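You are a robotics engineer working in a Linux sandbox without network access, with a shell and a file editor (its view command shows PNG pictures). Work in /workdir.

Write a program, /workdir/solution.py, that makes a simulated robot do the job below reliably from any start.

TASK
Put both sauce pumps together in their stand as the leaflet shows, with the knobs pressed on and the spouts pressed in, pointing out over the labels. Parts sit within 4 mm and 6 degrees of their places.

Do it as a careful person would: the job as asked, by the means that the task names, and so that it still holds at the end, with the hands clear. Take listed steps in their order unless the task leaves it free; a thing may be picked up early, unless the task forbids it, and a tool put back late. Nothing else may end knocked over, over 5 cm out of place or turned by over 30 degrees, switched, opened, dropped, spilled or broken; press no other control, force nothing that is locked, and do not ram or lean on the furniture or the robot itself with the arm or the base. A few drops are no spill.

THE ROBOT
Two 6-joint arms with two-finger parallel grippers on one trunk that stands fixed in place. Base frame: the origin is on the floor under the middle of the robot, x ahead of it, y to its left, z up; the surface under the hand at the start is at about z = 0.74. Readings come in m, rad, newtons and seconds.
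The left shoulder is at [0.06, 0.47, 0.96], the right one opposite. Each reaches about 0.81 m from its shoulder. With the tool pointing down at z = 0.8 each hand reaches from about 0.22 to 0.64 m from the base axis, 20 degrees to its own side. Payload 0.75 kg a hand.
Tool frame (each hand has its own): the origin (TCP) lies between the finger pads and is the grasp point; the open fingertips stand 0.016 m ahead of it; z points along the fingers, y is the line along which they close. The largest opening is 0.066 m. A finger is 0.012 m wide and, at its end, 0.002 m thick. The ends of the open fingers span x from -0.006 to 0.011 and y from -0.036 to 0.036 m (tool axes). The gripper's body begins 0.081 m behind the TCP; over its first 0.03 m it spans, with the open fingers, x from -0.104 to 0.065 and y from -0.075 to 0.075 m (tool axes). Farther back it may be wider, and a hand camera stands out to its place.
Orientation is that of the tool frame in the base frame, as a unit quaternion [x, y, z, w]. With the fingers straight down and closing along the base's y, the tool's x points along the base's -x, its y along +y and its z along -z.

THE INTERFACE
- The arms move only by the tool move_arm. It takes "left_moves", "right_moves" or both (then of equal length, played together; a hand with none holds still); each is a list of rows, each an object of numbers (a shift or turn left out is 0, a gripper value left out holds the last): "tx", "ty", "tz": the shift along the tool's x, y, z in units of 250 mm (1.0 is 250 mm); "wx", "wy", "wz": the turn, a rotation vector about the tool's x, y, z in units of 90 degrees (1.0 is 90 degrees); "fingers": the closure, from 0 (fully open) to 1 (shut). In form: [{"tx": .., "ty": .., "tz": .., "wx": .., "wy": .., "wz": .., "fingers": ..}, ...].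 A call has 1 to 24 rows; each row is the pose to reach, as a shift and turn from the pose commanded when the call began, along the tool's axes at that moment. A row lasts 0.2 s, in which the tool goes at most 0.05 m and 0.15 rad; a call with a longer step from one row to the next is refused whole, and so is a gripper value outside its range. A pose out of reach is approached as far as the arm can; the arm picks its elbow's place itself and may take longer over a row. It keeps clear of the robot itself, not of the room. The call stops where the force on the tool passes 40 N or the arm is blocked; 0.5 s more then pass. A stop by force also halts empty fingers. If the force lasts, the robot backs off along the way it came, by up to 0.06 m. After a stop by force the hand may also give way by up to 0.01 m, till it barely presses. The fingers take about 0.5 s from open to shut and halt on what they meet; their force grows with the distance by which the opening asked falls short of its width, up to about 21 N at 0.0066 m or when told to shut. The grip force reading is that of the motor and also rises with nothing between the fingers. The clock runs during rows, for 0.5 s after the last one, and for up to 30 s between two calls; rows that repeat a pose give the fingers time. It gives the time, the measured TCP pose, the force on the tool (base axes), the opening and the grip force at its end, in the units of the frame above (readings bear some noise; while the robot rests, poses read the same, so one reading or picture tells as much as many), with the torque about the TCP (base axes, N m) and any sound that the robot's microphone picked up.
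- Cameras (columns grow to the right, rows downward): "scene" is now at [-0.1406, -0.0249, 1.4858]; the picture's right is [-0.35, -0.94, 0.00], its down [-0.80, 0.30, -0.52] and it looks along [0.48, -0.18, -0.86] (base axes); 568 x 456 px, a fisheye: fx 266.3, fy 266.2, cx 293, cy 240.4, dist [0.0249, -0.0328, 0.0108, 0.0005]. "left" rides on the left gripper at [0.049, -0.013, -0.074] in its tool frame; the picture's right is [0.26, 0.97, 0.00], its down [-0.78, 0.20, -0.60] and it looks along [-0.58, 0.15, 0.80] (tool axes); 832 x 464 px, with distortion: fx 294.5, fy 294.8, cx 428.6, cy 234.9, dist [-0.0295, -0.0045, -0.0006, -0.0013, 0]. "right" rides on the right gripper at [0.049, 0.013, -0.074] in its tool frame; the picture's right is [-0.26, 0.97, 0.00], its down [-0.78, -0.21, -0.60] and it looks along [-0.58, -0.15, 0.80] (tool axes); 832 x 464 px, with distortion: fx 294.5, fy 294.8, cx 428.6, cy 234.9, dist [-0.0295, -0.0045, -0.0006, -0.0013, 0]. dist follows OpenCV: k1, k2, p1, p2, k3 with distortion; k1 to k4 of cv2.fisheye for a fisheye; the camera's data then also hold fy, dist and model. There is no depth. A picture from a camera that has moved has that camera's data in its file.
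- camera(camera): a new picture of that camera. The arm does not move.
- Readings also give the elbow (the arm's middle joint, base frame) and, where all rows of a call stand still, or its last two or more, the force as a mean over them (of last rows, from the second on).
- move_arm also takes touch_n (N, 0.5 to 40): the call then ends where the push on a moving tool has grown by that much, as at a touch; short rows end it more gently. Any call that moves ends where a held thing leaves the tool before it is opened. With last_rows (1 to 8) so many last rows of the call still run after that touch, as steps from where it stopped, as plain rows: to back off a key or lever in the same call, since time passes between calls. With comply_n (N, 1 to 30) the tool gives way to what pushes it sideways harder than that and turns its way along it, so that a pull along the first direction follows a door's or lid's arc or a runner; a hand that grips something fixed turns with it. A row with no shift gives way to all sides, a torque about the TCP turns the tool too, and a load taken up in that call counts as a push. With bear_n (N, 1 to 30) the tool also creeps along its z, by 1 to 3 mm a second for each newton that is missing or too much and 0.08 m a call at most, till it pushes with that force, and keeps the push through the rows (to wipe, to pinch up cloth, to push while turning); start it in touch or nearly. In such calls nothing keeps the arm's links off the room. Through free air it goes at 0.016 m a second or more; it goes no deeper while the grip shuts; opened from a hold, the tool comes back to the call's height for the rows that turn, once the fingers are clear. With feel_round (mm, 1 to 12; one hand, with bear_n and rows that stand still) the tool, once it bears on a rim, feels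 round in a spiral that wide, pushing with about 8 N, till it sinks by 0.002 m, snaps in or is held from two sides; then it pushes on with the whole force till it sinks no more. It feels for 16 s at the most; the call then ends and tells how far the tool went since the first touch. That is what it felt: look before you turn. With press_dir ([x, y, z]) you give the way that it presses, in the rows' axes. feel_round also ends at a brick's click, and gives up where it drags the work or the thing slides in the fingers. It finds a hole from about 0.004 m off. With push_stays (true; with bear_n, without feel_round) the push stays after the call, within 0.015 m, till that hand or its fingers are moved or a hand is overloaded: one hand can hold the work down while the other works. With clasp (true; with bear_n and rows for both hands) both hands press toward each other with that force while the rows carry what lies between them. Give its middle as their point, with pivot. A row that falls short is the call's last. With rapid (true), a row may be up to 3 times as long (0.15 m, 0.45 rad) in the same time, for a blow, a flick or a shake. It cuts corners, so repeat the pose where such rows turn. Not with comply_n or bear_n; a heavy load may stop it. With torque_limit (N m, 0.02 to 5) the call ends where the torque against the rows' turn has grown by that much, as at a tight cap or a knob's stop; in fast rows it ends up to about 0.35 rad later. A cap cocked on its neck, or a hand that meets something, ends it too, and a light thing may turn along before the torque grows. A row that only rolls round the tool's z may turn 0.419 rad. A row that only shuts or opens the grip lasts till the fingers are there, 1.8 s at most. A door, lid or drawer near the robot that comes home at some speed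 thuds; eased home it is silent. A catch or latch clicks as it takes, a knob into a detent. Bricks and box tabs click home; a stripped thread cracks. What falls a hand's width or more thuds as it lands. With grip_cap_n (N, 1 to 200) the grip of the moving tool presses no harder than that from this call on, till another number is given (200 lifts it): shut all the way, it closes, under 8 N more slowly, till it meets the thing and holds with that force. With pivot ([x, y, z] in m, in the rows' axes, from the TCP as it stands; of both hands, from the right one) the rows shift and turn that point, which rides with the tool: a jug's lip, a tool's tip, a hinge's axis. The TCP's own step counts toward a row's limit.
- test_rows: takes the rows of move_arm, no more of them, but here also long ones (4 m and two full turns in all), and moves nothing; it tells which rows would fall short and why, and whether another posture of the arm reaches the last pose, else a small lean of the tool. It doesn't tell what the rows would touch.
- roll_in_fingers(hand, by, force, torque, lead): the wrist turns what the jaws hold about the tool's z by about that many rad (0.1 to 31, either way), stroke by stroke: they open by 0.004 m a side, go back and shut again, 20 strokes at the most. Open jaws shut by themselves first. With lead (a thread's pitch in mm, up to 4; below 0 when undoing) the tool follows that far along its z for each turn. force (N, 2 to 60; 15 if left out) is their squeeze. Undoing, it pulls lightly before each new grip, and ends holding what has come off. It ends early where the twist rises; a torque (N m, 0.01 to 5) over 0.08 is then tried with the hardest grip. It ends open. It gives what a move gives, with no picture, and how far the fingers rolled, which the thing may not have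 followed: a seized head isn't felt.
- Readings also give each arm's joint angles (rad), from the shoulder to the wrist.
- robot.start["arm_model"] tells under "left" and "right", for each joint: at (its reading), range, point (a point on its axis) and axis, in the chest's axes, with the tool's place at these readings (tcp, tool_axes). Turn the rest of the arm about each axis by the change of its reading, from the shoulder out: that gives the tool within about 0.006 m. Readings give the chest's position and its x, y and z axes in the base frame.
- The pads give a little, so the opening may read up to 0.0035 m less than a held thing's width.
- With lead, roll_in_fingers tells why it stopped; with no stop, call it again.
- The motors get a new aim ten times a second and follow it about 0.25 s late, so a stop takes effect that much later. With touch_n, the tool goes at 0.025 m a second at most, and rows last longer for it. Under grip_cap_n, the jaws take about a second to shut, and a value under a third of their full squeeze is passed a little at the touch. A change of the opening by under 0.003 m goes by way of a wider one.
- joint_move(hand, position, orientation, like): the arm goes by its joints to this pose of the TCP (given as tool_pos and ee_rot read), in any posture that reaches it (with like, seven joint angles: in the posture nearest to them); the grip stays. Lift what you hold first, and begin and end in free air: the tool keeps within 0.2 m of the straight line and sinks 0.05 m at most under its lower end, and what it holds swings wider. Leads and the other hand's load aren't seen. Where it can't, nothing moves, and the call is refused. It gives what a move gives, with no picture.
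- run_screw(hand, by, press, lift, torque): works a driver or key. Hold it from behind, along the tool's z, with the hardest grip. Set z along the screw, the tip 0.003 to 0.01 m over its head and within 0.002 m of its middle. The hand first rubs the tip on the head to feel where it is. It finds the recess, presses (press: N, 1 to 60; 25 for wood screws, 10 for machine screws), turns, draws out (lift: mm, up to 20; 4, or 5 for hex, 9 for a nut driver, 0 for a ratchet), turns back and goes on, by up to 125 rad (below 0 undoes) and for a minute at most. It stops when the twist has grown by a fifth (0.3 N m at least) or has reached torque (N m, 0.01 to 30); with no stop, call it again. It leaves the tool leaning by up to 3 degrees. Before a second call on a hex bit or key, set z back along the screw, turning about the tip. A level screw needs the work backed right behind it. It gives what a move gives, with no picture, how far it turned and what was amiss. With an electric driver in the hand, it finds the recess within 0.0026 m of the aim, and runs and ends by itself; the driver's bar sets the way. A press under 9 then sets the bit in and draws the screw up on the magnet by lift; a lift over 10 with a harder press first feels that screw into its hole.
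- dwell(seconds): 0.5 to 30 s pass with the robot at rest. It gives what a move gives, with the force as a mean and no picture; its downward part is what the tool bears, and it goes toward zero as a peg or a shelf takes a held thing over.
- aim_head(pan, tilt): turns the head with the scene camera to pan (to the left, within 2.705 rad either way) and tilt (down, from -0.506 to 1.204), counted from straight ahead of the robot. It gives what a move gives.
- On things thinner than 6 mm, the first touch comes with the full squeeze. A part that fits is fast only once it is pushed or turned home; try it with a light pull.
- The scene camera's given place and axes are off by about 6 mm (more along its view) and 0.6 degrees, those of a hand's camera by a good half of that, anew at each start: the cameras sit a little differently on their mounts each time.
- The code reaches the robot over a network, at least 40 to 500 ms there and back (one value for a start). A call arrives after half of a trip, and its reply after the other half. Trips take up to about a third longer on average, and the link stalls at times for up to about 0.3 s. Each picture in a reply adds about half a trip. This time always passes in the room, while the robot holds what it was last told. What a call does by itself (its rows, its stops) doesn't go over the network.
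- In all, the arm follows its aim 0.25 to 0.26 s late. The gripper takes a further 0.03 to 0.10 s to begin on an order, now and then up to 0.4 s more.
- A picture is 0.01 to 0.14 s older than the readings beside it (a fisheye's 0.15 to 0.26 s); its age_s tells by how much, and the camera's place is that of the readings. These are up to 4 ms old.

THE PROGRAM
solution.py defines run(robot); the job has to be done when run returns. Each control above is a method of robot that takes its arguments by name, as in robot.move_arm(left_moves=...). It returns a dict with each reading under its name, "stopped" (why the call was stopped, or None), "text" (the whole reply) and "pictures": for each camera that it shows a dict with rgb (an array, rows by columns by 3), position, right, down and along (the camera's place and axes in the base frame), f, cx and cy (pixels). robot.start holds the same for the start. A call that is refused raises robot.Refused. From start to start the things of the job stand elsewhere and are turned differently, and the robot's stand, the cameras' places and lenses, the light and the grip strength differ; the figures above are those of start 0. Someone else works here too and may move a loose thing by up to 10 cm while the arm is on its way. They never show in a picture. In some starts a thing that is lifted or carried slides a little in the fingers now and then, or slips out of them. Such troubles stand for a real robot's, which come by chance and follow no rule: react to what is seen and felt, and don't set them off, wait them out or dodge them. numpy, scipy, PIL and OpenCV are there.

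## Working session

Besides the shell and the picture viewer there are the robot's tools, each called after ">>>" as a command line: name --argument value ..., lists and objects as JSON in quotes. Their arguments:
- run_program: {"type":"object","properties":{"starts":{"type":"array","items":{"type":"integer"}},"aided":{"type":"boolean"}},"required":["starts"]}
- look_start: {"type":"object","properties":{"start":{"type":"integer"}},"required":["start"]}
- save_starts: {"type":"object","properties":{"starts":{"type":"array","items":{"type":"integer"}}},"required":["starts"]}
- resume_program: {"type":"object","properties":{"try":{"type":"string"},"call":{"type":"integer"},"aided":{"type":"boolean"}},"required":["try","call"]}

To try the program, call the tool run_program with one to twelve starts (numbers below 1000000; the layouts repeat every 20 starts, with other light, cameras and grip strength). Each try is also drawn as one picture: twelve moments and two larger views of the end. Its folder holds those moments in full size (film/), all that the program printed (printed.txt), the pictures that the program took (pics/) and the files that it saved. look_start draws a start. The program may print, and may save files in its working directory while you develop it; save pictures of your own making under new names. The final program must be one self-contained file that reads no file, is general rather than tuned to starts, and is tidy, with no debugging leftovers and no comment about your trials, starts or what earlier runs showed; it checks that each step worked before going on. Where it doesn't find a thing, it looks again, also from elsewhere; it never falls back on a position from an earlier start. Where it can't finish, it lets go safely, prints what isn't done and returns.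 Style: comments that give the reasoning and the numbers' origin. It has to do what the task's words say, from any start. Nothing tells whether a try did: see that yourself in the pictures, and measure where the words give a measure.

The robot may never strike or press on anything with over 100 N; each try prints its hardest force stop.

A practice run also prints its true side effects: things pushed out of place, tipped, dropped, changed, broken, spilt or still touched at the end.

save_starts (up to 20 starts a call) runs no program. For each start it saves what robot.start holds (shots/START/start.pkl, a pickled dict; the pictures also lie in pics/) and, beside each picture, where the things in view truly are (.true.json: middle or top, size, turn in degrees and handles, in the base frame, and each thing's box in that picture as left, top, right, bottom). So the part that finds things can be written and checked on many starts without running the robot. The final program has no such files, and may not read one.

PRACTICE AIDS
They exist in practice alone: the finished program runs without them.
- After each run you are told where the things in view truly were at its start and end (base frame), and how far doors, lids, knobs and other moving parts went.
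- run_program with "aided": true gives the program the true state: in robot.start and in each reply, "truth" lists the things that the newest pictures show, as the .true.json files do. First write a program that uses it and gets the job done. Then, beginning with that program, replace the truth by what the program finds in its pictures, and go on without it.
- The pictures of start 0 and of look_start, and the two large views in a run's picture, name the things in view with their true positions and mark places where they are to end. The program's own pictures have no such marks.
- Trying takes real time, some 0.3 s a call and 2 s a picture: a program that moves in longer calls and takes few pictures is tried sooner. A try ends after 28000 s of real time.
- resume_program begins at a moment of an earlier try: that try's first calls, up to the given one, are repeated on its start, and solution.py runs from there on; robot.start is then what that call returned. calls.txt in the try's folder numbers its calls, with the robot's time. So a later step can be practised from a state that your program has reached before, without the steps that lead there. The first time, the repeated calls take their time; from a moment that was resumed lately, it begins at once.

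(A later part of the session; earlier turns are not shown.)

```bash
cd /workdir/dev; cat a_head.py b_mesh.py c_parts.py
```

```text
import cv2
import numpy as np
from scipy.spatial import cKDTree
from scipy.spatial.transform import Rotation

MM = 0.001
DEG = np.pi / 180
UP = np.array([0.0, 0.0, 1.0])


# ---------------------------------------------------------------------------
# Poses: 4 x 4 matrices. A twist is a shift and a rotation vector, both along
# the axes of the outer frame, the turn being about the pose's own origin.
# ---------------------------------------------------------------------------

def turn(vector):
    return cv2.Rodrigues(np.asarray(vector, float))[0]


def pose(position=(0, 0, 0), axes=None, yaw=0.0):
    T = np.eye(4)
    T[:3, :3] = turn(UP * yaw) if axes is None else axes
    T[:3, 3] = position
    return T


def inv(T):
    return pose(-T[:3, :3].T @ T[:3, 3], T[:3, :3].T)


def apply(T, points):
    return np.asarray(points) @ T[:3, :3].T + T[:3, 3]


def nudged(T, twist):
    return pose(T[:3, 3] + twist[:3], turn(twist[3:]) @ T[:3, :3])


def shifted(T, shift):
    return pose(T[:3, 3] + shift, T[:3, :3])


def twist_between(A, B):
    return np.r_[B[:3, 3] - A[:3, 3], Rotation.from_matrix(B[:3, :3] @ A[:3, :3].T).as_rotvec()]


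def yaw_of(T):
    return np.arctan2(T[1, 0], T[0, 0])


def tilt_of(T):
    return np.arccos(np.clip(T[2, 2], -1, 1))


def wrap(angle):
    return (angle + np.pi) % (2 * np.pi) - np.pi


def unit(v):
    return v / np.maximum(np.linalg.norm(v, axis=-1, keepdims=True), 1e-15)


def norm(v):
    return float(np.linalg.norm(v))

# ---------------------------------------------------------------------------
# Shapes. Every thing is a set of skins, each stretched over a stack of rings.
# ---------------------------------------------------------------------------

GREY, BLUE, RED, YELLOW, BLACK, STEEL, WHITE = range(7)


class Mesh:
    """Four-sided faces and the edges between them, from (colour, rings in mm) pairs.

    Rings run anticlockwise and are stacked up the outside and down the inside."""

    def __init__(self, *skins, crease=32 * DEG, grain=2.5 * MM):
        quads, normals, colours, ends, sides = [], [], [], [], []
        for colour, rings in skins:
            a = np.asarray(rings, float) * MM
            b = np.roll(a, -1, axis=1)
            q = np.stack([a[:-1], b[:-1], b[1:], a[1:]], axis=2)
            n = unit(np.cross(q[:, :, 2] - q[:, :, 0], q[:, :, 3] - q[:, :, 1]))
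            quads.append(q.reshape(-1, 4, 3))
            normals.append(n.reshape(-1, 3))
            colours.append(np.full(n.shape[0] * n.shape[1], colour))
            ends += [np.stack([a[:-1], a[1:]], 2), np.stack([a[1:-1], b[1:-1]], 2)]
            sides += [np.stack([n, np.roll(n, 1, axis=1)], 2), np.stack([n[:-1], n[1:]], 2)]
        self.quads, self.normals, self.colours = map(np.concatenate, (quads, normals, colours))
        self.ends = np.concatenate([e.reshape(-1, 2, 3) for e in ends])
        self.sides = np.concatenate([s.reshape(-1, 2, 3) for s in sides])
        self.crease = (self.sides[:, 0] * self.sides[:, 1]).sum(1) < np.cos(crease)
        self.corners = self.quads[:, 0]
        self.middle = (self.corners.min(0) + self.corners.max(0)) / 2
        self.radius = np.linalg.norm(self.quads - self.middle, axis=2).max()
        # Points all over the skins, `grain` apart, for keeping clear of things.
        points = []
        for a, b, c, d in self.quads:
            u, v = (np.linspace(0, 1, int(max(norm(p - q), norm(r - s)) / grain) + 2)[:, None]
                    for p, q, r, s in ((a, b, c, d), (a, d, b, c)))
            points.append(((a + u * (b - a))[:, None] * (1 - v) + (d + u * (c - d))[:, None] * v).reshape(-1, 3))
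        points = np.concatenate(points)
        self.cloud = points[np.unique(np.round(points / grain * 1.4), axis=0, return_index=True)[1]]


def lathe(profile, x=0.0, n=28):
    """Rings of a round thing from (radius, height) pairs."""
    a = np.arange(n) * 2 * np.pi / n
    return [np.c_[x + r * np.cos(a), r * np.sin(a), np.full(n, z)] for r, z in profile]


def slab(profile, y=0.0, n=4):
    """Rings of a rounded rectangle from (half length, half width, corner radius, height)."""
    return [[(sx * (hx - r) + r * np.cos(a), y + sy * (hy - r) + r * np.sin(a), z)
             for k, (sx, sy) in enumerate([(1, 1), (-1, 1), (-1, -1), (1, -1)])
             for a in (k + np.linspace(0, 1, n)) * np.pi / 2] for hx, hy, r, z in profile]


def block(*levels):
    """Rings of a closed block from (x0, x1, y0, y1, height) rectangles."""
    rings = [np.array([(x1, y1, z), (x0, y1, z), (x0, y0, z), (x1, y0, z)]) for x0, x1, y0, y1, z in levels]
    return [np.tile(rings[0].mean(0), (4, 1))] + rings + [np.tile(rings[-1].mean(0), (4, 1))]


def pipe(path, radius, square_to, n):
    """Rings of a pipe along a path that never runs in the direction `square_to`."""
    path = np.array(path, float)
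    ahead = unit(np.gradient(path, axis=0))
    first = unit(np.cross(square_to, ahead))
    a = np.arange(n)[:, None] * 2 * np.pi / n
    rings = [p + radius * (np.cos(a) * u + np.sin(a) * np.cross(t, u)) for p, t, u in zip(path, ahead, first)]
    return [np.tile(path[0], (n, 1))] + rings + [np.tile(path[-1], (n, 1))]


# Sizes in mm, measured from close pictures of the parts. Each part's frame has
# its origin in the middle of its foot and z up; x runs away from the labels.

def tray_mesh(outward):
    """The tray with its nests; the origin is on its floor."""
    rim = slab([(0, 0, 0, -4), (164, 134, 11, -4), (165, 135, 11.5, 8.3), (164, 134, 10.5, 9.8),
                (163, 133, 9.5, 8.3), (162, 132, 8.5, 0), (0, 0, 0, 0)], 5 * outward, n=6)
    ring = lathe([(15.7, -1), (15.7, 10), (12.7, 10), (12.7, 0)])
    tee = lathe([(7.5, -1), (7.5, 12), (0, 12)], n=20)
    socket = lathe([(8.5, -1), (8.5, 11), (0, 11)], 21.5, 20)
    post = lathe([(3.5, -1), (3.5, 39.5), (0, 39.5)], -3.5, 12)
    nests = [("piston", ring), ("ball", tee), ("spout", socket), ("spout", post)]
    return Mesh((BLUE, rim), *[(BLUE, rings + KINDS[kind].nest * [1, outward, 1]) for kind, rings in nests],
                grain=4 * MM)


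def stand_mesh():
    walls = [block((-62, -46, -100, 100, 0), (-62, -46, -100, 100, 46.8), (-62, -61.7, -100, 100, 49.9)),
             block((46, 62, -100, 100, 0), (46, 62, -100, 100, 46.8), (61.7, 62, -100, 100, 49.9)),
             block((-46, 46, -21, 21, 0), (-46, 46, -21, 21, 45.8), (-46, 46, -18.2, 18.2, 50)),
             block((-46, 46, 79, 100, 0), (-46, 46, 79, 100, 45.8), (-46, 46, 81.8, 100, 50)),
             block((-46, 46, -100, -79, 0), (-46, 46, -100, -79, 45.8), (-46, 46, -100, -81.8, 50)),
             block((-46, 46, -80, 80, 0), (-46, 46, -80, 80, 8))]
    labels = [(colour, block((-62.2, -61, y, y + 80, 15), (-62.2, -61, y, y + 80, 41)))
              for colour, y in ((RED, 10), (YELLOW, -90))]
    return Mesh(*[(STEEL, wall) for wall in walls], *labels, crease=20 * DEG, grain=3 * MM)


def jar_mesh(colour):
    wall = slab([(0, 0, 0, 0), (45, 28, 3.3, 0), (45, 28, 3.3, 94.2), (44.2, 27.2, 2.5, 95),
                 (42.6, 25.6, 1, 95), (42.6, 25.6, 1, 3), (0, 0, 0, 3)])
    seat = lathe([(21.9, 3), (21.9, 24), (21.1, 24), (16.6, 19.5), (16.6, 4), (0, 4)])
    return Mesh((colour, wall), (colour, seat))


def barrel_mesh(_):
    return Mesh((STEEL, lathe([(0, 0), (13, 0), (15, 2), (15, 88), (14.3, 88), (12.5, 86), (12.5, 10), (0, 10)])))


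def ball_mesh(_):
    return Mesh((WHITE, lathe([(8 * np.sin(a), 8 - 8 * np.cos(a)) for a in np.linspace(0, np.pi, 13)], n=24)))


def spring_mesh(_):
    t = np.linspace(0, 1, 113)
    coil = np.c_[10.3 * np.cos(14 * np.pi * t), 10.3 * np.sin(14 * np.pi * t), 1 + 34 * t]
    return Mesh((STEEL, pipe(coil, 0.95, UP, 6)), crease=np.pi)


def piston_mesh(colour):
    return Mesh((colour, lathe([(0, 0), (12, 0), (12, 18), (5.9, 18), (5.9, 71.5), (3.9, 72),
                                (3.9, 79.7), (2.6, 81), (0, 81)])))


def lid_mesh(_):
    plate = block((-42, 42, -25, 25, 0), (-42, 42, -25, 25, 7), (-46.5, 46.5, -29.5, 29.5, 7),
                  (-46.5, 46.5, -29.5, 29.5, 10.3))
    guide = lathe([(11.9, 9), (11.9, 25), (7.1, 25), (7.1, 10.3)])
    socket = lathe([(8.8, 9), (8.8, 22.3), (6.2, 22.3), (4.6, 20.8), (4.6, 13), (0, 13)], -31.2)
    return Mesh((STEEL, plate), (STEEL, guide), (STEEL, socket))


def spout_mesh(_):
    bend = [(-7 + 7 * np.cos(a), 0, 34.8 + 7 * np.sin(a)) for a in np.linspace(0, np.pi / 2, 5)]
    nozzle = [(-35.8, 0, 41.8), (-38.2, 0, 41.4), (-40.2, 0, 40.2), (-41.7, 0, 38.3), (-46.2, 0, 30.2)]
    stem = lathe([(0, 0), (3.5, 0), (4.5, 1), (4.5, 9), (7.3, 9), (7.3, 25.5), (5.8, 27), (0, 27)], n=24)
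    return Mesh((STEEL, stem), (STEEL, pipe([(0, 0, 26)] + bend + nozzle, 4.5, (0, 1, 0), 16)))


def knob_mesh(colour):
    return Mesh((colour, lathe([(0, 0), (8.9, 0), (8.9, 12.8), (16, 12.8), (16, 21.8), (13, 25), (0, 25)])))


class Kind:
    """What there is to know about one kind of part; lengths are given in mm.

    nest: its place in a tray, y counting outward. grip: the height of the pads on it,
    and its width there. base, seat: the kind of thing that it goes into, and where.
    mouth, release: the heights of its foot in that thing's frame where it may first
    touch, and where it is let go. turns: how many turns look alike (0: it is round)."""

    def __init__(self, mesh, nest, grip, base, seat, mouth, release, turns=0):
        self.mesh, self.base, self.turns = mesh, base, turns
        self.nest, self.seat = np.array(nest, float), np.array(seat) * MM
        self.grip, self.width, self.mouth, self.release = np.array([*grip, mouth, release]) * MM


# In the leaflet's order.
KINDS = {
    "jar": Kind(jar_mesh, (85, 75, 0), (82, 56), "stand", (0, 50, 8), 50, 8, turns=2),
    "barrel": Kind(barrel_mesh, (110, 0, 0), (79, 30), "jar", (0, 0, 4), 95, 4),
    "ball": Kind(ball_mesh, (-110, -75, 10), (11, 16), "barrel", (0, 0, 10), 88, 87),
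    "spring": Kind(spring_mesh, (-35, -75, 0), (29, 22), "barrel", (0, 0, 10), 88, 70),
    "piston": Kind(piston_mesh, (100, -75, 0), (63, 12), "barrel", (0, 0, 46), 88, 46),
    "lid": Kind(lid_mesh, (-60, 75, 0), (22, 24), "jar", (0, 0, 88), 131, 88, turns=1),
    "spout": Kind(spout_mesh, (25.5, -7, 2), (21, 14.6), "lid", (-31.2, 0, 13.3), 22.3, 13.3, turns=1),
    "knob": Kind(knob_mesh, (-100, -7, 0), (21, 32), "piston", (0, 0, 72), 81, 72),
}


def finger_meshes(sign):
    """The tip of a finger, and the rest of it, with y counted from its pad."""
    def part(*levels):
        return block(*[(x0, x1, *sorted((sign * y0, sign * y1)), z) for x0, x1, y0, y1, z in levels])
    waist = (-16.4, 18.7, 4.1, 19.5, -30)
    return (Mesh((BLACK, part(waist, (-1.1, 9, 0.1, 1.1, 15.8))[1:]), crease=np.pi),
            Mesh((BLACK, part((-28, 28, 4, 42, -81), (-27, 29, 4, 38, -50), waist)), grain=6 * MM))


def body_mesh():
    """The gripper's housing, its camera and the bracket opposite, in the tool's frame."""
    boxes = [(-32, 32, -75, 75, -130, -81), (-40, 40, -35, 35, -210, -130),
             (32, 66, -28, 28, -105, -78), (-125, -32, -28, 28, -150, -96)]
    return Mesh(*[(BLACK, block((*box[:4], box[4]), (*box[:4], box[5]))) for box in boxes], grain=10 * MM)
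```

```bash
cd /workdir/dev; cat d_vis.py
```

```text
# ---------------------------------------------------------------------------
# Vision: the edges that the shapes would show are matched to those of the
# pictures, and the poses of cameras and things are fitted to the matches.
# ---------------------------------------------------------------------------

class Thing:
    """Something with a pose T; with a parent, `local` is its pose in the parent's frame."""

    def __init__(self, name, mesh=None, local=None, parent=None):
        self.name, self.mesh, self.parent = name, mesh, parent
        self.local = np.eye(4) if local is None else local

    @property
    def T(self):
        return self.local if self.parent is None else self.parent.T @ self.local

    @T.setter
    def T(self, T):
        self.local = T if self.parent is None else inv(self.parent.T) @ T

    @property
    def at(self):
        return self.T[:3, 3]

    def rest_on(self, parent):
        T = self.T
        self.parent = parent
        self.T = T

    def rides_on(self, other):
        return self is other or (self.parent is not None and self.parent.rides_on(other))


class View:
    """A picture, with the thing that stands for its camera."""

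    def __init__(self, picture, camera):
        self.camera, self.hand = camera, []
        self.focus = np.array([picture["f"], picture.get("fy", picture["f"])])
        self.centre = np.array([picture["cx"], picture["cy"]])
        self.dist = np.array(picture["dist"], float)
        self.fisheye = picture["model"] == "fisheye"
        self.rgb = picture["rgb"]
        self.size = np.array(self.rgb.shape[1::-1])
        image = cv2.GaussianBlur(self.rgb.astype(np.float32), (0, 0), 0.7)
        # Most of the room is grey, so the median colour tells the camera's cast.
        cast = np.median(image[::4, ::4] / (image[::4, ::4].mean(2, keepdims=True) + 1), axis=(0, 1))
        image /= np.clip(cast / cast.mean(), 0.9, 1.1)
        self.image = image
        r, g, b = image.transpose(2, 0, 1)
        level = image.max(2) + 15
        # How blue, red, yellow and black each pixel is: about 1 on such things and 0 on grey.
        tints = [(b - r) / level / 0.5, (r - np.maximum(g, b)) / level / 0.55 - 2 * np.maximum(g - b, 0) / level,
                 (np.minimum(g, r) - b) / level / 0.5, 2 - 2 * level / np.percentile(level[::4, ::4], 70)]
        self.tints = np.clip(np.dstack(tints), 0, 1)

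    def pixels(self, p):
        """Pixels of points given in the camera's frame."""
        xy = p[..., :2] / np.maximum(p[..., 2:], 1e-4)
        r2 = (xy ** 2).sum(-1, keepdims=True)
        k = self.dist
        if self.fisheye:
            r = np.sqrt(r2) + 1e-9
            t = np.arctan(r)
            xy = xy * t * (1 + t ** 2 * (k[0] + t ** 2 * (k[1] + t ** 2 * (k[2] + t ** 2 * k[3])))) / r
        else:
            r2 = np.minimum(r2, 4.0)  # the polynomial folds back far outside the picture
            mixed = 2 * (xy * k[[3, 2]]).sum(-1, keepdims=True)
            xy = xy * (1 + r2 * (k[0] + r2 * (k[1] + r2 * k[4])) + mixed) + r2 * k[[3, 2]]
        return xy * self.focus + self.centre

    def project(self, points):
        return self.pixels(apply(inv(self.camera.T), points))

    def inside(self, uv, margin=3):
        return ((uv > margin) & (uv < self.size - 1 - margin)).all(-1)


def sample(image, uv):
    uv = uv.astype(np.float32)
    return cv2.remap(image, uv[..., 0], uv[..., 1], cv2.INTER_LINEAR, borderMode=cv2.BORDER_REPLICATE)


def cast(view, things, rays):
    """Distance, colour, normal and thing number of what unit rays from the camera meet first."""
    depth, colour = np.full(len(rays), 9.0), np.full(len(rays), GREY)
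    normal, owner = np.zeros((len(rays), 3)), np.full(len(rays), -1)
    for number, thing in enumerate(things):
        mesh, T = thing.mesh, inv(thing.T) @ view.camera.T
        eye, d = T[:3, 3], rays @ T[:3, :3].T
        to_middle = mesh.middle - eye
        along = np.maximum(d @ to_middle, 0)
        near = np.flatnonzero(to_middle @ to_middle - along ** 2 < mesh.radius ** 2)
        offset = ((mesh.quads[:, 0] - eye) * mesh.normals).sum(1)
        front = np.flatnonzero(offset < -1e-9)
        if not len(near) or not len(front):
            continue
        q = mesh.quads[front] - eye
        fences = np.cross(q, np.roll(q, -1, axis=1)).astype(np.float32)
        within = np.ones((len(near), len(front)), bool)
        for k in range(4):
            within &= d[near].astype(np.float32) @ fences[:, k].T <= 1e-11
        ray, face = np.nonzero(within)
        ray, face = near[ray], front[face]
        reach = offset[face] / np.minimum((d[ray] * mesh.normals[face]).sum(1), -1e-9)
        order = np.argsort(-reach)
        order = order[reach[order] < depth[ray[order]]]
        ray, face = ray[order], face[order]
        depth[ray], colour[ray], owner[ray] = reach[order], mesh.colours[face], number
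        normal[ray] = mesh.normals[face] @ T[:3, :3]
    return depth, colour, normal, owner


class Edges:
    """Points on the edges that a thing would show in a view, and the colours on either side."""

    def __init__(self, view, thing, things, spacing=3.0, most=500):
        self.view, self.thing = view, thing
        mesh, T = thing.mesh, inv(view.camera.T) @ thing.T
        facing = (mesh.sides * (inv(T)[:3, 3] - mesh.ends[:, :1])).sum(2) > 0
        outline = facing[:, 0] != facing[:, 1]
        shown = np.flatnonzero(outline | (mesh.crease & facing.all(1)))
        ends = apply(T, mesh.ends[shown])
        length = np.linalg.norm(unit(ends[:, 0]) - unit(ends[:, 1]), axis=1) * view.focus[0]
        total = np.cumsum(length)
        marks = np.arange(0.0, total[-1], max(spacing, total[-1] / most / 2))
        k = np.searchsorted(total, marks)
        share = (1 - (total[k] - marks) / length[k])[:, None]
        p = ends[k, 0] * (1 - share) + ends[k, 1] * share
        keep = (p[:, 2] > 0.4 * np.linalg.norm(p, axis=1)) & view.inside(view.pixels(p))
        p, k, share = p[keep], k[keep], share[keep]
        ray = unit(p)
        across = unit(np.cross(ray, ends[k, 1] - ends[k, 0])) / view.focus[0]
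        offsets = (0, -0.4, 0.4, -2.0, 2.0)
        hits = cast(view, things, unit(np.concatenate([ray + o * across for o in offsets])))
        depth, colour, normal, owner = (h.reshape(len(offsets), len(p), *h.shape[1:]) for h in hits)
        distance = np.linalg.norm(p, axis=1)
        # An edge counts if nothing hides it, no finger is beside it, and its two sides differ.
        differ = ((colour[3] != colour[4]) | ((normal[1] * normal[2]).sum(1) < 0.9)
                  | (np.abs(depth[1] - depth[2]) > 4 * MM))
        keep = ((depth[0] > distance - 0.8 * MM) & differ & (colour[1] == colour[3]) & (colour[2] == colour[4])
                & (owner[1:3] == things.index(thing)).any(0))
        if mesh.colours[0] != BLACK:
            keep &= (colour != BLACK).all(0)
        self.edge, self.share = shown[k[keep]], share[keep]
        self.points = apply(inv(T), p[keep])
        self.uv = view.pixels(p[keep])
        self.normal = unit(view.pixels(ray[keep] + across[keep]) - self.uv)
        self.colours = colour[3:, keep]
        # Expected change of the tints across the edge.
        self.change = np.eye(7)[self.colours[1]][:, 1:5] - np.eye(7)[self.colours[0]][:, 1:5]
        self.weight = np.where(self.colours[0] != self.colours[1], 1.0, 0.35)

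    def match(self, reach, count=5):
        """Find the likeliest edges of the picture within `reach` pixels along each normal."""
        steps = np.arange(-reach - 2.5, reach + 3, 0.5)
        uv = self.uv[:, None] + steps[:, None] * self.normal[:, None]
        along = self.normal[:, None, ::-1] * [1.2, -1.2]
        lines = [sample(self.view.image, uv + k * along) for k in (-1, 0, 1)]
        line = sum(lines) / 3
        slope = np.linalg.norm(line[:, 6:-4] - line[:, 4:-6], axis=2)
        slant = np.linalg.norm(lines[2] - lines[0], axis=2)[:, 5:-5] / 2.4
        contrast = np.maximum(slope - 1.5 * slant - 1.0, 0) / (line[:, 5:-5].max(2) + 30)
        tints = sample(self.view.tints, uv)
        change = tints[:, 10:] - tints[:, :-10]
        tinted = self.change.any(1)[:, None]
        agreed = (change * self.change[:, None]).sum(2) / np.maximum(np.abs(self.change).sum(1), 1)[:, None]
        plain = np.clip(1.2 - 1.5 * np.abs(change[..., :3]).max(2), 0.1, 1)
        fitting = np.where(tinted, np.clip(agreed * 2.2, 0, 1), plain)
        score = (contrast / (contrast + 0.04) * fitting * self.view.inside(uv[:, 5:-5], 1))[:, 1:-1]
        before, peak, after = slope[:, :-2], slope[:, 1:-1], slope[:, 2:]
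        score *= (peak > before) & (peak >= after)
        offset = steps[6:-6] + 0.25 * (after - before) / np.maximum(2 * peak - before - after, 1e-6)
        best = np.argsort(-score, axis=1)[:, :count]
        self.offsets, self.scores = np.take_along_axis(offset, best, 1), np.take_along_axis(score, best, 1)

    def moved(self, points=None):
        """How far the points now lie along their normals from where they were sampled."""
        points = apply(self.thing.T, self.points) if points is None else points
        return ((self.view.project(points) - self.uv) * self.normal).sum(-1)

    def pull(self, blur):
        """Offset to the matched edge and its weight, shared softly among the candidates."""
        gaps = self.offsets - self.moved()[:, None]
        shares = self.scores * np.exp(-0.5 * (gaps / blur) ** 2)
        total = shares.sum(1)
        return (shares * gaps).sum(1) / (total + 1e-9), self.weight * total / (total + 0.25)

    def slopes(self):
        """Points in the base frame, and how their offsets change as they shift."""
        points = apply(self.thing.T, self.points)
        now = self.moved(points)
        return points, np.stack([self.moved(points + 1e-5 * e) - now for e in np.eye(3)], 1) / 1e-5

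    def support(self):
        """Weight of the points that lie on an edge of the picture, and of all points."""
        gaps = self.offsets - self.moved()[:, None]
        found = (np.minimum(self.scores / 0.35, 1) * np.exp(-0.5 * (gaps / 0.9) ** 4)).max(1)
        return np.array([found @ self.weight, self.weight.sum()])


def spread(xy, z, tilt, yaw):
    """Standard deviations of a pose, from millimetres and degrees."""
    return np.array([xy * MM, xy * MM, z * MM, tilt * DEG, tilt * DEG, yaw * DEG])


def find_edges(views, targets, things, reach, **options):
    found = [Edges(view, thing, things + view.hand, **options) for view in views for thing in targets]
    found = [edges for edges in found if len(edges.points)]
    for edges in found:
        edges.match(reach)
    return found


def fit(views, targets, things, free, reaches=(8, 3), expected=None):
    """Fit the poses in `free` (thing: spread) so that the targets' edges meet the pictures'.

    Each pose is held toward its expected one (by default the one it has) by its spread.
    Returns the matches and the standard deviations that are left."""
    expected = {thing: thing.local for thing in free} | (expected or {})
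    stiffness = 1 / np.concatenate(list(free.values())) ** 2
    for reach in reaches:
        found = find_edges(views, targets, things, reach, spacing=3.0 if reach < 5 else 5.0)
        for blur in np.geomspace(reach * 0.6, max(0.7, reach * 0.18), 7):
            H = np.diag(stiffness)
            g = stiffness * np.concatenate([
                twist_between(t.T, expected[t] if t.parent is None else t.parent.T @ expected[t]) for t in free])
            for edges in found:
                gap, weight = edges.pull(blur)
                points, slopes = edges.slopes()
                J = np.concatenate([(edges.thing.rides_on(t) - edges.view.camera.rides_on(t))
                                    * np.c_[slopes, np.cross(points - t.at, slopes)] for t in free], axis=1)
                # Neighbouring points err together, so each counts as less sure than its blur.
                weighted = J.T * weight / (2 * blur) ** 2
                H += weighted @ J
                g += weighted @ gap
            step = np.linalg.solve(H, g).reshape(-1, 6)
            for thing, twist in sorted(zip(free, step), key=lambda pair: -sum(map(pair[0].rides_on, free))):
                thing.T = nudged(thing.T, twist)
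    return found, dict(zip(free, np.sqrt(np.diag(np.linalg.inv(H))).reshape(-1, 6)))


def support(found, *things):
    """Share of the things' expected edges that the pictures show, and their weight."""
    seen, total = sum((e.support() for e in found if not things or e.thing in things), np.zeros(2))
    return seen / max(total, 1e-9), total


def search(view, targets, things, mover, poses, width=3.0):
    """Scores of many poses of `mover` (a thing or the camera), which must differ little in turn.

    Edges between colours score by the change of tint across them, others by their contrast."""
    found = [Edges(view, thing, things, spacing=4.0, most=100) for thing in targets]
    points = np.concatenate([apply(e.thing.T, e.points) for e in found])
    if len(points) < 8:
        return np.zeros(len(poses))
    normal, change, weight = (np.concatenate([getattr(e, name) for e in found]) for name in ("normal", "change", "weight"))
    change = change / np.maximum(np.abs(change).sum(1, keepdims=True), 1)
    tinted = change.any(1)
    tints = cv2.GaussianBlur(view.tints, (0, 0), width / 2)
    shades = cv2.GaussianBlur(np.log(view.image.mean(2) + 25), (0, 0), width / 3)
    moves = np.asarray(poses) @ inv(mover.T)
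    if view.camera.rides_on(mover):
        moves = np.linalg.inv(moves)
    scores = []
    for some in np.array_split(inv(view.camera.T) @ moves, len(moves) // 2000 + 1):
        uv = view.pixels(points @ some[:, :3, :3].transpose(0, 2, 1) + some[:, None, :3, 3])
        agreed = ((sample(tints, uv + width * normal) - sample(tints, uv - width * normal)) * change).sum(2)
        across, along = (np.abs(sample(shades, uv + step) - sample(shades, uv - step))
                         for step in (normal * width / 2, normal[:, ::-1] * [width / 2, -width / 2]))
        contrast = (across - along) / (across + along + 0.1)
        scores.append((np.where(tinted, agreed, contrast) * view.inside(uv, 0)) @ weight / weight.sum())
    return np.concatenate(scores)


def grid(*ranges):
    """All combinations of values within each (half width, step) of zero."""
    axes = [np.arange(-(half // step), half // step + 1) * step for half, step in ranges]
    return np.stack(np.meshgrid(*axes, indexing="ij"), -1).reshape(-1, len(axes))
```

```bash
cd /workdir/dev; cat e_arm.py f_bench.py
```

```text
# ---------------------------------------------------------------------------
# The arms. Joints: waist, shoulder, elbow, forearm roll, wrist, hand roll.
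# ---------------------------------------------------------------------------

OPEN = 0.066
# Friction holds a joint till its aim leads it by PLAY (rad, either way) about
# a lead of DROOP; both were measured by moving the joints to and fro.
PLAY = np.array([2.7, 15.5, 6.0, 2.5, 3.0, 2.0]) * 1e-3
DROOP = np.array([0.0, -21.0, -9.0, 0.0, 0.0, 0.0]) * 1e-3
STIFFNESS = np.array([65.0, 265.0, 230.0, 68.0, 100.0, 8.0])  # N m / rad, from the force readings


class Trouble(Exception):
    """A step did not go as meant."""


def tool_axes(azimuth, lean):
    """Fingers down, then leaning to point along the azimuth, closing level across it."""
    return turn(UP * azimuth) @ turn([0, -lean, 0]) @ np.diag([-1.0, 1.0, -1.0])


def camera_pose(picture):
    u, _, vt = np.linalg.svd(np.transpose([picture["right"], picture["down"], picture["along"]]))
    return pose(picture["position"], u @ vt)


class Arm:
    """One arm: where its tool truly is, and moves that allow for friction and offsets."""

    def __init__(self, robot, side):
        self.robot, self.side = robot, side
        self.outward = 1 if side == "left" else -1
        model = robot.start["arm_model"][side]
        points = np.array(model["point"] + [model["tcp"]])[[1, 3, 5, 7]]
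        self.shoulder = points[0] + robot.start["chest position"]
        self.links = np.linalg.norm(np.diff(points, axis=0), axis=1)
        self.tool = Thing(side + " hand", body_mesh())
        self.tips, self.stubs = zip(*[[Thing("finger", mesh, parent=self.tool) for mesh in finger_meshes(sign)]
                                      for sign in (1, -1)])
        self.offsets = np.zeros(9)  # of the joints' zeros, and of the shoulder's place
        self.rest = np.zeros(6)  # what the offsets left unexplained in the last picture
        self.sightings = []
        self.lead = np.zeros(6)
        self.opening, self.held = OPEN, None
        self.read(robot.start)
        mount = inv(self.tool.T) @ camera_pose(robot.start["pictures"][side])
        self.camera = Thing(side + " camera", None, mount, self.tool)

    def forward(self, q):
        """The tool's pose and Jacobian at the joint angles q."""
        T, frames = pose(self.shoulder), []
        for angle, axis, length in zip(q, (2, 1, 1, 2, 1, 2), (0, *self.links[:2], 0, 0, self.links[2])):
            frames.append((T[:3, 3], T[:3, axis]))
            axes = turn(np.eye(3)[axis] * angle)
            T = T @ pose(axes[:, 2] * length, axes)
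        places, axes = map(np.array, zip(*frames))
        return T, np.c_[np.cross(axes, T[:3, 3] - places), axes].T

    def wrist(self, T):
        return T[:3, 3] - self.links[2] * T[:3, 2]

    def inverse(self, T):
        """Joint angles for a pose, elbow up; beyond reach, those of the straight arm."""
        w = self.wrist(T) - self.shoulder
        upper, fore = self.links[:2]
        elbow = np.arccos(np.clip((w @ w - upper ** 2 - fore ** 2) / (2 * upper * fore), -1, 1))
        waist = np.arctan2(w[1], w[0])
        shoulder = np.arctan2(norm(w[:2]), w[2]) - np.arctan2(fore * np.sin(elbow), upper + fore * np.cos(elbow))
        M = (turn(UP * waist) @ turn([0, shoulder + elbow, 0])).T @ T[:3, :3]
        return np.array([waist, shoulder, elbow, np.arctan2(M[1, 2], M[0, 2]),
                         np.arccos(np.clip(M[2, 2], -1, 1)), np.arctan2(M[2, 1], -M[2, 0])])

    def ease(self, T):
        """Smallest margin (rad) to a straight elbow, a straight wrist and the joints' stops."""
        q = self.inverse(T)
        return min(q[2] - 0.42, 1.35 - q[1], q[4] - 0.3, 2.1 - q[4], 1.5 - abs(q[3]), 2.8 - abs(q[5]))

    def within_reach(self, T):
        """The pose, drawn toward the shoulder if the wrist would be over 0.585 m from it."""
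        w = self.wrist(T) - self.shoulder
        excess = norm(w[:2]) - np.sqrt(0.585 ** 2 - w[2] ** 2)
        return shifted(T, -unit(w * [1, 1, 0]) * max(excess, 0))

    def modelled(self, q):
        T, J = self.forward(q + self.offsets[:6])
        return shifted(T, self.offsets[6:]), J

    def joints_for(self, T, rest):
        return self.inverse(shifted(nudged(T, -rest), -self.offsets[6:])) - self.offsets[:6]

    def read(self, reply):
        self.reply = reply
        axes = Rotation.from_quat(reply[self.side + "_ee_rot"]).as_matrix()
        self.q = self.inverse(pose(reply[self.side + "_tool_pos"], axes))
        self.gap = reply[self.side + "_finger_gap"]
        self.tool.T = nudged(self.modelled(self.q)[0], self.rest)
        for tip, stub, sign in zip(self.tips, self.stubs, (1, -1)):
            tip.local = stub.local = pose((0, sign * self.gap / 2, 0))

    def learn(self, sightings=None):
        """Fit the offsets to all poses that pictures have shown, the present one last."""
        others = [(q, T) for q, T in self.sightings if norm(q - self.q) > 0.15]
        self.sightings = sightings or others + [(self.q, self.tool.T)]
        # The offsets explain a pose to about 1.5 mm and 0.4 degrees.
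        weight = 1 / spread(1.5, 1.5, 0.4, 0.4)
        prior = 1 / np.array([0.03] * 3 + [0.07] * 3 + [0.015, 0.015, 0.004])
        for _ in range(2):
            rows, errors = [np.diag(prior)], [-prior * self.offsets]
            for q, seen in self.sightings:
                T, J = self.modelled(q)
                rows.append(np.c_[J, np.eye(6, 3)] * weight[:, None])
                errors.append(twist_between(T, seen) * weight)
            self.offsets += np.linalg.lstsq(np.vstack(rows), np.concatenate(errors), rcond=None)[0]
        q, seen = self.sightings[-1]
        self.rest = twist_between(self.modelled(q)[0], seen)
        self.read(self.reply)

    def jump(self, T):
        """Go by the joints, from any posture."""
        T = self.forward(self.joints_for(T, 0 * self.rest))[0]
        self.rest, self.lead = np.zeros(6), np.zeros(6)
        self.read(self.robot.joint_move(hand=self.side, position=T[:3, 3].tolist(),
                                        orientation=Rotation.from_matrix(T[:3, :3]).as_quat().tolist(),
                                        like=list(self.reply[self.side + "_joint angles"])))

    def between(self, A, B, share):
        """A pose on the way from A to B; the wrist goes straight, and so stays within reach."""
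        axes = turn(twist_between(A, B)[3:] * share) @ A[:3, :3]
        return pose(self.wrist(A) * (1 - share) + self.wrist(B) * share + self.links[2] * axes[:, 2], axes)

    def move(self, *goals, step=0.03, touching=False, **options):
        """Take the tool through the goals, at most `step` a row and slower toward the end."""
        poses = [self.tool.T]
        for goal in goals:
            start, way = poses[-1], twist_between(poses[-1], goal)
            count = int(max(norm(way[:3]) / step, norm(way[3:]) / 0.11)) + 1
            shares = np.arange(1, count + 1) / count
            if goal is goals[-1] and norm(way[:3]) > 0.01 * count:
                shares = np.r_[shares[:-1], 1 - 0.4 / count, 1 - 0.1 / count, 1]
            poses += [self.between(start, goal, share) for share in shares]
        # What a picture showed beyond the offsets holds only near the place where it was taken.
        rests = [self.rest * np.exp(-(norm(twist_between(poses[0], T) * [1, 1, 1, 0.2, 0.2, 0.2]) / 0.15) ** 2)
                 for T in poses[1:]]
        path = [self.joints_for(T, rest) for T, rest in zip(poses[1:], rests)]
        self.rest = rests[-1]
        self.follow(path, touching, **options)

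    def follow(self, path, touching=False, **options):
        """Take the joints along a path, each aim leading by the play in its joint's direction."""
        at, lead, aims = self.q, np.clip(self.lead, -PLAY, PLAY), []
        for q in path:
            # Turning a joint back is less exact than going on, and not worth it for a trifle.
            moving = np.abs(q - at) > np.where((q - at) * lead < 0, 0.2 * PLAY, 0.3e-3)
            ahead = np.where(moving, np.sign(q - at) * PLAY, lead)
            if not aims and (np.abs(ahead - lead) > PLAY).any():
                aims.append(at + 0.15 * lead + 0.85 * ahead)  # all joints then set off together
            at, lead = np.where(moving, q, at), ahead
            aims.append(at + lead)
        self.aim(aims + aims[-1:], **options)
        if not touching:
            # In free air the lead is known, which keeps errors in the aim from adding up.
            self.lead = np.where(np.abs(lead) < PLAY, np.clip(self.lead, -PLAY, PLAY), lead)

    def aim(self, aims, **options):
        """Give the motors these aims, one row each, with more rows where a step is too long."""
        start = self.forward(self.q + self.lead + DROOP)[0]
        poses = [start]
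        for aim in aims:
            A, B = poses[-1], self.forward(aim + DROOP)[0]
            way = twist_between(A, B)
            count = int(max(norm(way[:3]) / 0.048, norm(way[3:]) / 0.145)) + 1
            poses += [nudged(A, way * (k + 1) / count) for k in range(count)]
        for first in range(0, len(poses) - 1, 24):
            steps = [twist_between(np.eye(4), inv(poses[first]) @ T) for T in poses[first + 1:first + 25]]
            rows = [dict(zip(("tx", "ty", "tz", "wx", "wy", "wz"), (step / np.repeat([0.25, np.pi / 2], 3)).tolist()),
                         fingers=1 - self.opening / OPEN) for step in steps]
            self.read(self.robot.move_arm(**{self.side + "_moves": rows}, **options))
            if self.reply["stopped"]:
                self.lead = np.zeros(6)
                raise Trouble(self.reply["stopped"])
        self.lead = aims[-1] - self.q

    def settle(self, goal, point=None, aside=1.0 * MM, height=2.0 * MM):
        """Move to the goal and trim till a point of the load is within these bounds of its own.

        A move ends 0.5 mm off sideways and 1 mm in height at random, but the readings show it."""
        local = np.zeros(3) if point is None else apply(inv(self.tool.T), point)
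        for _ in range(4):
            self.move(goal)
            off = apply(self.tool.T, local) - apply(goal, local)
            note('      settle', off * 1000)  # dev
            if norm(off[:2]) < aside and abs(off[2]) < height:
                return
        if norm(off) > 5 * MM:
            raise Trouble(f"something is in the {self.side} hand's way")

    def lead_for(self, force, way=None):
        """The lead with which the tool pushes with a force while it stands or moves some way."""
        J = self.modelled(self.q)[1]
        torque = J[:3].T @ force
        turning = torque / 0.3 if way is None else np.linalg.solve(J, way) / 0.003
        return torque / STIFFNESS + PLAY * np.tanh(turning)

    def fingers(self, opening):
        self.opening = float(np.clip(opening, 0, OPEN))
        self.aim([self.q + self.lead] * 2)

    def view(self):
        return View(self.robot.camera(camera=self.side)["pictures"][self.side], self.camera)


# ---------------------------------------------------------------------------
# The bench: what stands where, kept up to date by looking.
# ---------------------------------------------------------------------------

TABLE = 0.74
COLOURS = {"left": ("red", RED), "right": ("yellow", YELLOW)}  # the leaflet: ketchup on the left
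OTHER = {"left": "right", "right": "left"}


class Part(Thing):
    """A part of the pump on one side of the stand."""

    def __init__(self, kind, side, tray):
        self.kind, self.side, self.tray, self.done = kind, side, tray, False
        self.facts = KINDS[kind]
        colour_name, colour = COLOURS[side]
        outward = 1 if tray.name.startswith("left") else -1
        super().__init__(f"{kind} of the {colour_name} pump", self.facts.mesh(colour),
                         pose(self.facts.nest * [1, outward, 1] * MM), tray)


class Bench:
    def __init__(self, robot):
        self.robot = robot
        self.arms = {side: Arm(robot, side) for side in COLOURS}
        self.trays = {side: Thing(side + " tray", tray_mesh(arm.outward)) for side, arm in self.arms.items()}
        self.stand = Thing("stand", stand_mesh())
        # Pistons and knobs come in the tray of the other pump's jar.
        self.parts = {(kind, side): Part(kind, side, self.trays[OTHER[side] if kind in ("piston", "knob") else side])
                      for kind in KINDS for side in COLOURS}
        for (kind, side), part in self.parts.items():
            part.base = self.parts.get((part.facts.base, side), self.stand)
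            part.seat = pose(part.facts.seat * [1, self.arms[side].outward, 1])

    def other(self, arm):
        return self.arms[OTHER[arm.side]]

    def fixtures(self):
        return [*self.trays.values(), self.stand, *self.parts.values()]

    def things(self):
        return self.fixtures() + [t for arm in self.arms.values() for t in (arm.tool, *arm.tips, *arm.stubs)]

    def scene_view(self):
        picture = self.robot.camera(camera="scene")["pictures"]["scene"]
        return View(picture, Thing("scene camera", None, camera_pose(picture)))

    def find_trays(self, view):
        """The trays are the two large blue patches on the table."""
        spots = grid((0.35, 0.003), (0.65, 0.003)) + [0.6, 0]
        shape = (len(np.unique(spots[:, 0])), -1)
        uv = view.project(np.c_[spots, np.full(len(spots), TABLE + 8 * MM)]).reshape(*shape, 2)
        blue = (sample(view.tints[..., 0], uv) > 0.5).astype(np.uint8)
        blue = cv2.morphologyEx(blue, cv2.MORPH_OPEN, np.ones((3, 3)))
        _, labels, stats, _ = cv2.connectedComponentsWithStats(blue)
        large = np.argsort(-stats[1:, cv2.CC_STAT_AREA])[:2] + 1
        # At least a third of a tray's 330 x 270 mm must show.
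        if len(large) < 2 or stats[large[1], cv2.CC_STAT_AREA] * 0.003 ** 2 < 0.03:
            raise Trouble("the trays are not in view")
        patches = sorted((spots[labels.ravel() == k] for k in large), key=lambda p: -p[:, 1].mean())
        for (side, tray), patch in zip(self.trays.items(), patches):
            middle, _, angle = cv2.minAreaRect(patch.astype(np.float32))
            tray.T = pose((*middle, TABLE + 4 * MM), yaw=((angle + 45) % 90 - 45) * DEG)
            tray.T = tray.T @ pose((0, -5 * MM * self.arms[side].outward, 0))

    def find_stand(self, view):
        """Try the stand all over the table between the trays; its labels mark its front."""
        middle = (self.trays["left"].at + self.trays["right"].at) / 2
        best = []
        for yaw in np.arange(-60, 61, 6) * DEG:
            self.stand.T = pose((*middle[:2], TABLE), yaw=yaw)
            poses = np.tile(self.stand.T, (len(grid((0.24, 0.006), (0.16, 0.006))), 1, 1))
            poses[:, :2, 3] += grid((0.24, 0.006), (0.16, 0.006))
            scores = search(view, [self.stand], [self.stand], self.stand, poses, width=2.0)
            best.append((scores.max(), poses[scores.argmax()]))
        self.stand.T = max(best, key=lambda pair: pair[0])[1]
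        found, _ = fit([view], [self.stand], self.things(), {self.stand: spread(6, 0.01, 0.01, 5)}, (4, 2))
        if support(found)[0] < 0.4:
            raise Trouble("the stand is not in view")

    def calibrate(self, arm, view):
        """Find how the camera sits on its mount from the open fingertips in its picture."""
        camera, tips, given = arm.camera, list(arm.tips), arm.camera.local
        poses = [camera.parent.T @ shifted(given, shift) for shift in grid(*[(9 * MM, 1.5 * MM)] * 3)]
        camera.T = poses[search(view, tips, tips, camera, poses, width=4.0).argmax()]
        found, _ = fit([view], tips, tips, {camera: spread(3, 3, 0.35, 0.35)}, (10, 5, 3), {camera: given})
        if support(found)[0] < 0.6:
            raise Trouble(f"the {arm.side} camera does not show its fingers")

    def orient(self, arm, view, targets, turns=9.0):
        """Find a hand that may be several degrees off: its joints' zeros are not yet known."""
        T = arm.tool.T
        for half, step, width in ((turns, 1.5, 6.0), (2.0, 0.5, 3.0)):
            axes = arm.camera.T[:3, :3]
            poses = [nudged(arm.camera.T, np.r_[0, 0, 0, axes @ angles * DEG])
                     for angles in grid((half, step), (half, step), (half, 2 * step))]
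            best = poses[search(view, targets, self.things(), arm.camera, poses, width).argmax()]
            arm.tool.T = best @ inv(arm.camera.local)
        return fit([view], targets, self.things(), {arm.tool: spread(12, 12, 5, 5)}, (12, 6, 3), {arm.tool: T})[0]

    def look(self, arms, near, loose, reaches=(12, 5, 3)):
        """Take pictures with these hands; fit them and the `loose` things to what is near a place."""
        views = [arm.view() for arm in arms]
        targets = [t for t in self.fixtures() if norm(apply(t.T, t.mesh.middle) - near) < 0.1 + t.mesh.radius]
        free = {arm.tool: spread(3, 3, 0.8, 0.8) for arm in arms} | loose
        before = {t: t.local for t in free}  # dev
        found, doubt = fit(views, targets, self.things(), free, reaches)
        for t in free:  # dev
            note('   ', t.name.ljust(26), tw(twist_between(before[t] if t.parent is None else t.parent.T @ before[t], t.T)), 'sd', tw(doubt[t]), np.array(support([e for e in found if (e.view.camera.rides_on(t) if t.name.endswith('hand') else e.thing is t or e.thing.parent is t and t.mesh is None)])))  # dev
        show('look', views, found)  # dev
        for arm in arms:
            arm.learn()
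        return found

    def survey(self):
        """Find trays and stand from the head, then closely with the hands, which also places these."""
        for arm in self.arms.values():
            arm.jump(pose(arm.shoulder + [0.28, 0, 0.04], tool_axes(0, 0)))
        # From the head, the middle of the table lies 0.85 rad below level.
        self.robot.aim_head(pan=0.0, tilt=0.85)
        scene = self.scene_view()
        self.find_trays(scene)
        trays = list(self.trays.values())
        fit([scene], trays + list(self.parts.values()), self.things()[:2] + self.things()[3:],
            {tray: spread(10, 0.01, 0.01, 5) for tray in trays}, (6, 3))
        self.find_stand(scene)

        views, sightings = [], {side: [] for side in self.arms}
        for side, arm in self.arms.items():
            tray = self.trays[side]
            own = [tray] + [part for part in self.parts.values() if part.tray is tray]
            arm.move(pose((*(tray.at[:2] - [0.12, 0]), 0.98), tool_axes(0, 0)))
            view = arm.view()
            self.calibrate(arm, view)
            found = self.orient(arm, view, own)
            if support(found)[0] < 0.4:
                raise Trouble(f"the {side} camera does not show its tray")
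            for over_stand in (False, True):
                if over_stand:
                    arm.move(pose((0.38, self.stand.at[1] + 0.1 * arm.outward, 0.96), tool_axes(-0.3 * arm.outward, 0.1)))
                    view = arm.view()
                    self.orient(arm, view, self.fixtures(), turns=3.0)
                arm.learn()
                # The picture keeps a tool of its own, for the fit of all pictures together.
                view.camera = Thing("camera", None, arm.camera.local, Thing("tool", None, arm.tool.T))
                view.hand = [Thing("finger", t.mesh, t.local, view.camera.parent) for t in arm.tips + arm.stubs]
                views.append(view)
                sightings[side].append((arm.q, view.camera.parent))
            arm.move(pose((0.36, tray.at[1], 0.99), tool_axes(0, 0)))
        free = {view.camera.parent: spread(8, 8, 2, 2) for view in views} | {scene.camera: spread(8, 8, 0.6, 0.6)}
        free |= {thing: spread(8, 0.01, 0.01, 2) for thing in trays + [self.stand]}
        found, _ = fit(views + [scene], self.fixtures(), self.fixtures(), free, (8, 4, 3))
        for side, arm in self.arms.items():
            arm.learn([(q, tool.T) for q, tool in sightings[side]])
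            arm.rest = np.zeros(6)
            arm.read(arm.reply)
        show('survey', views + [scene], found)  # dev
```

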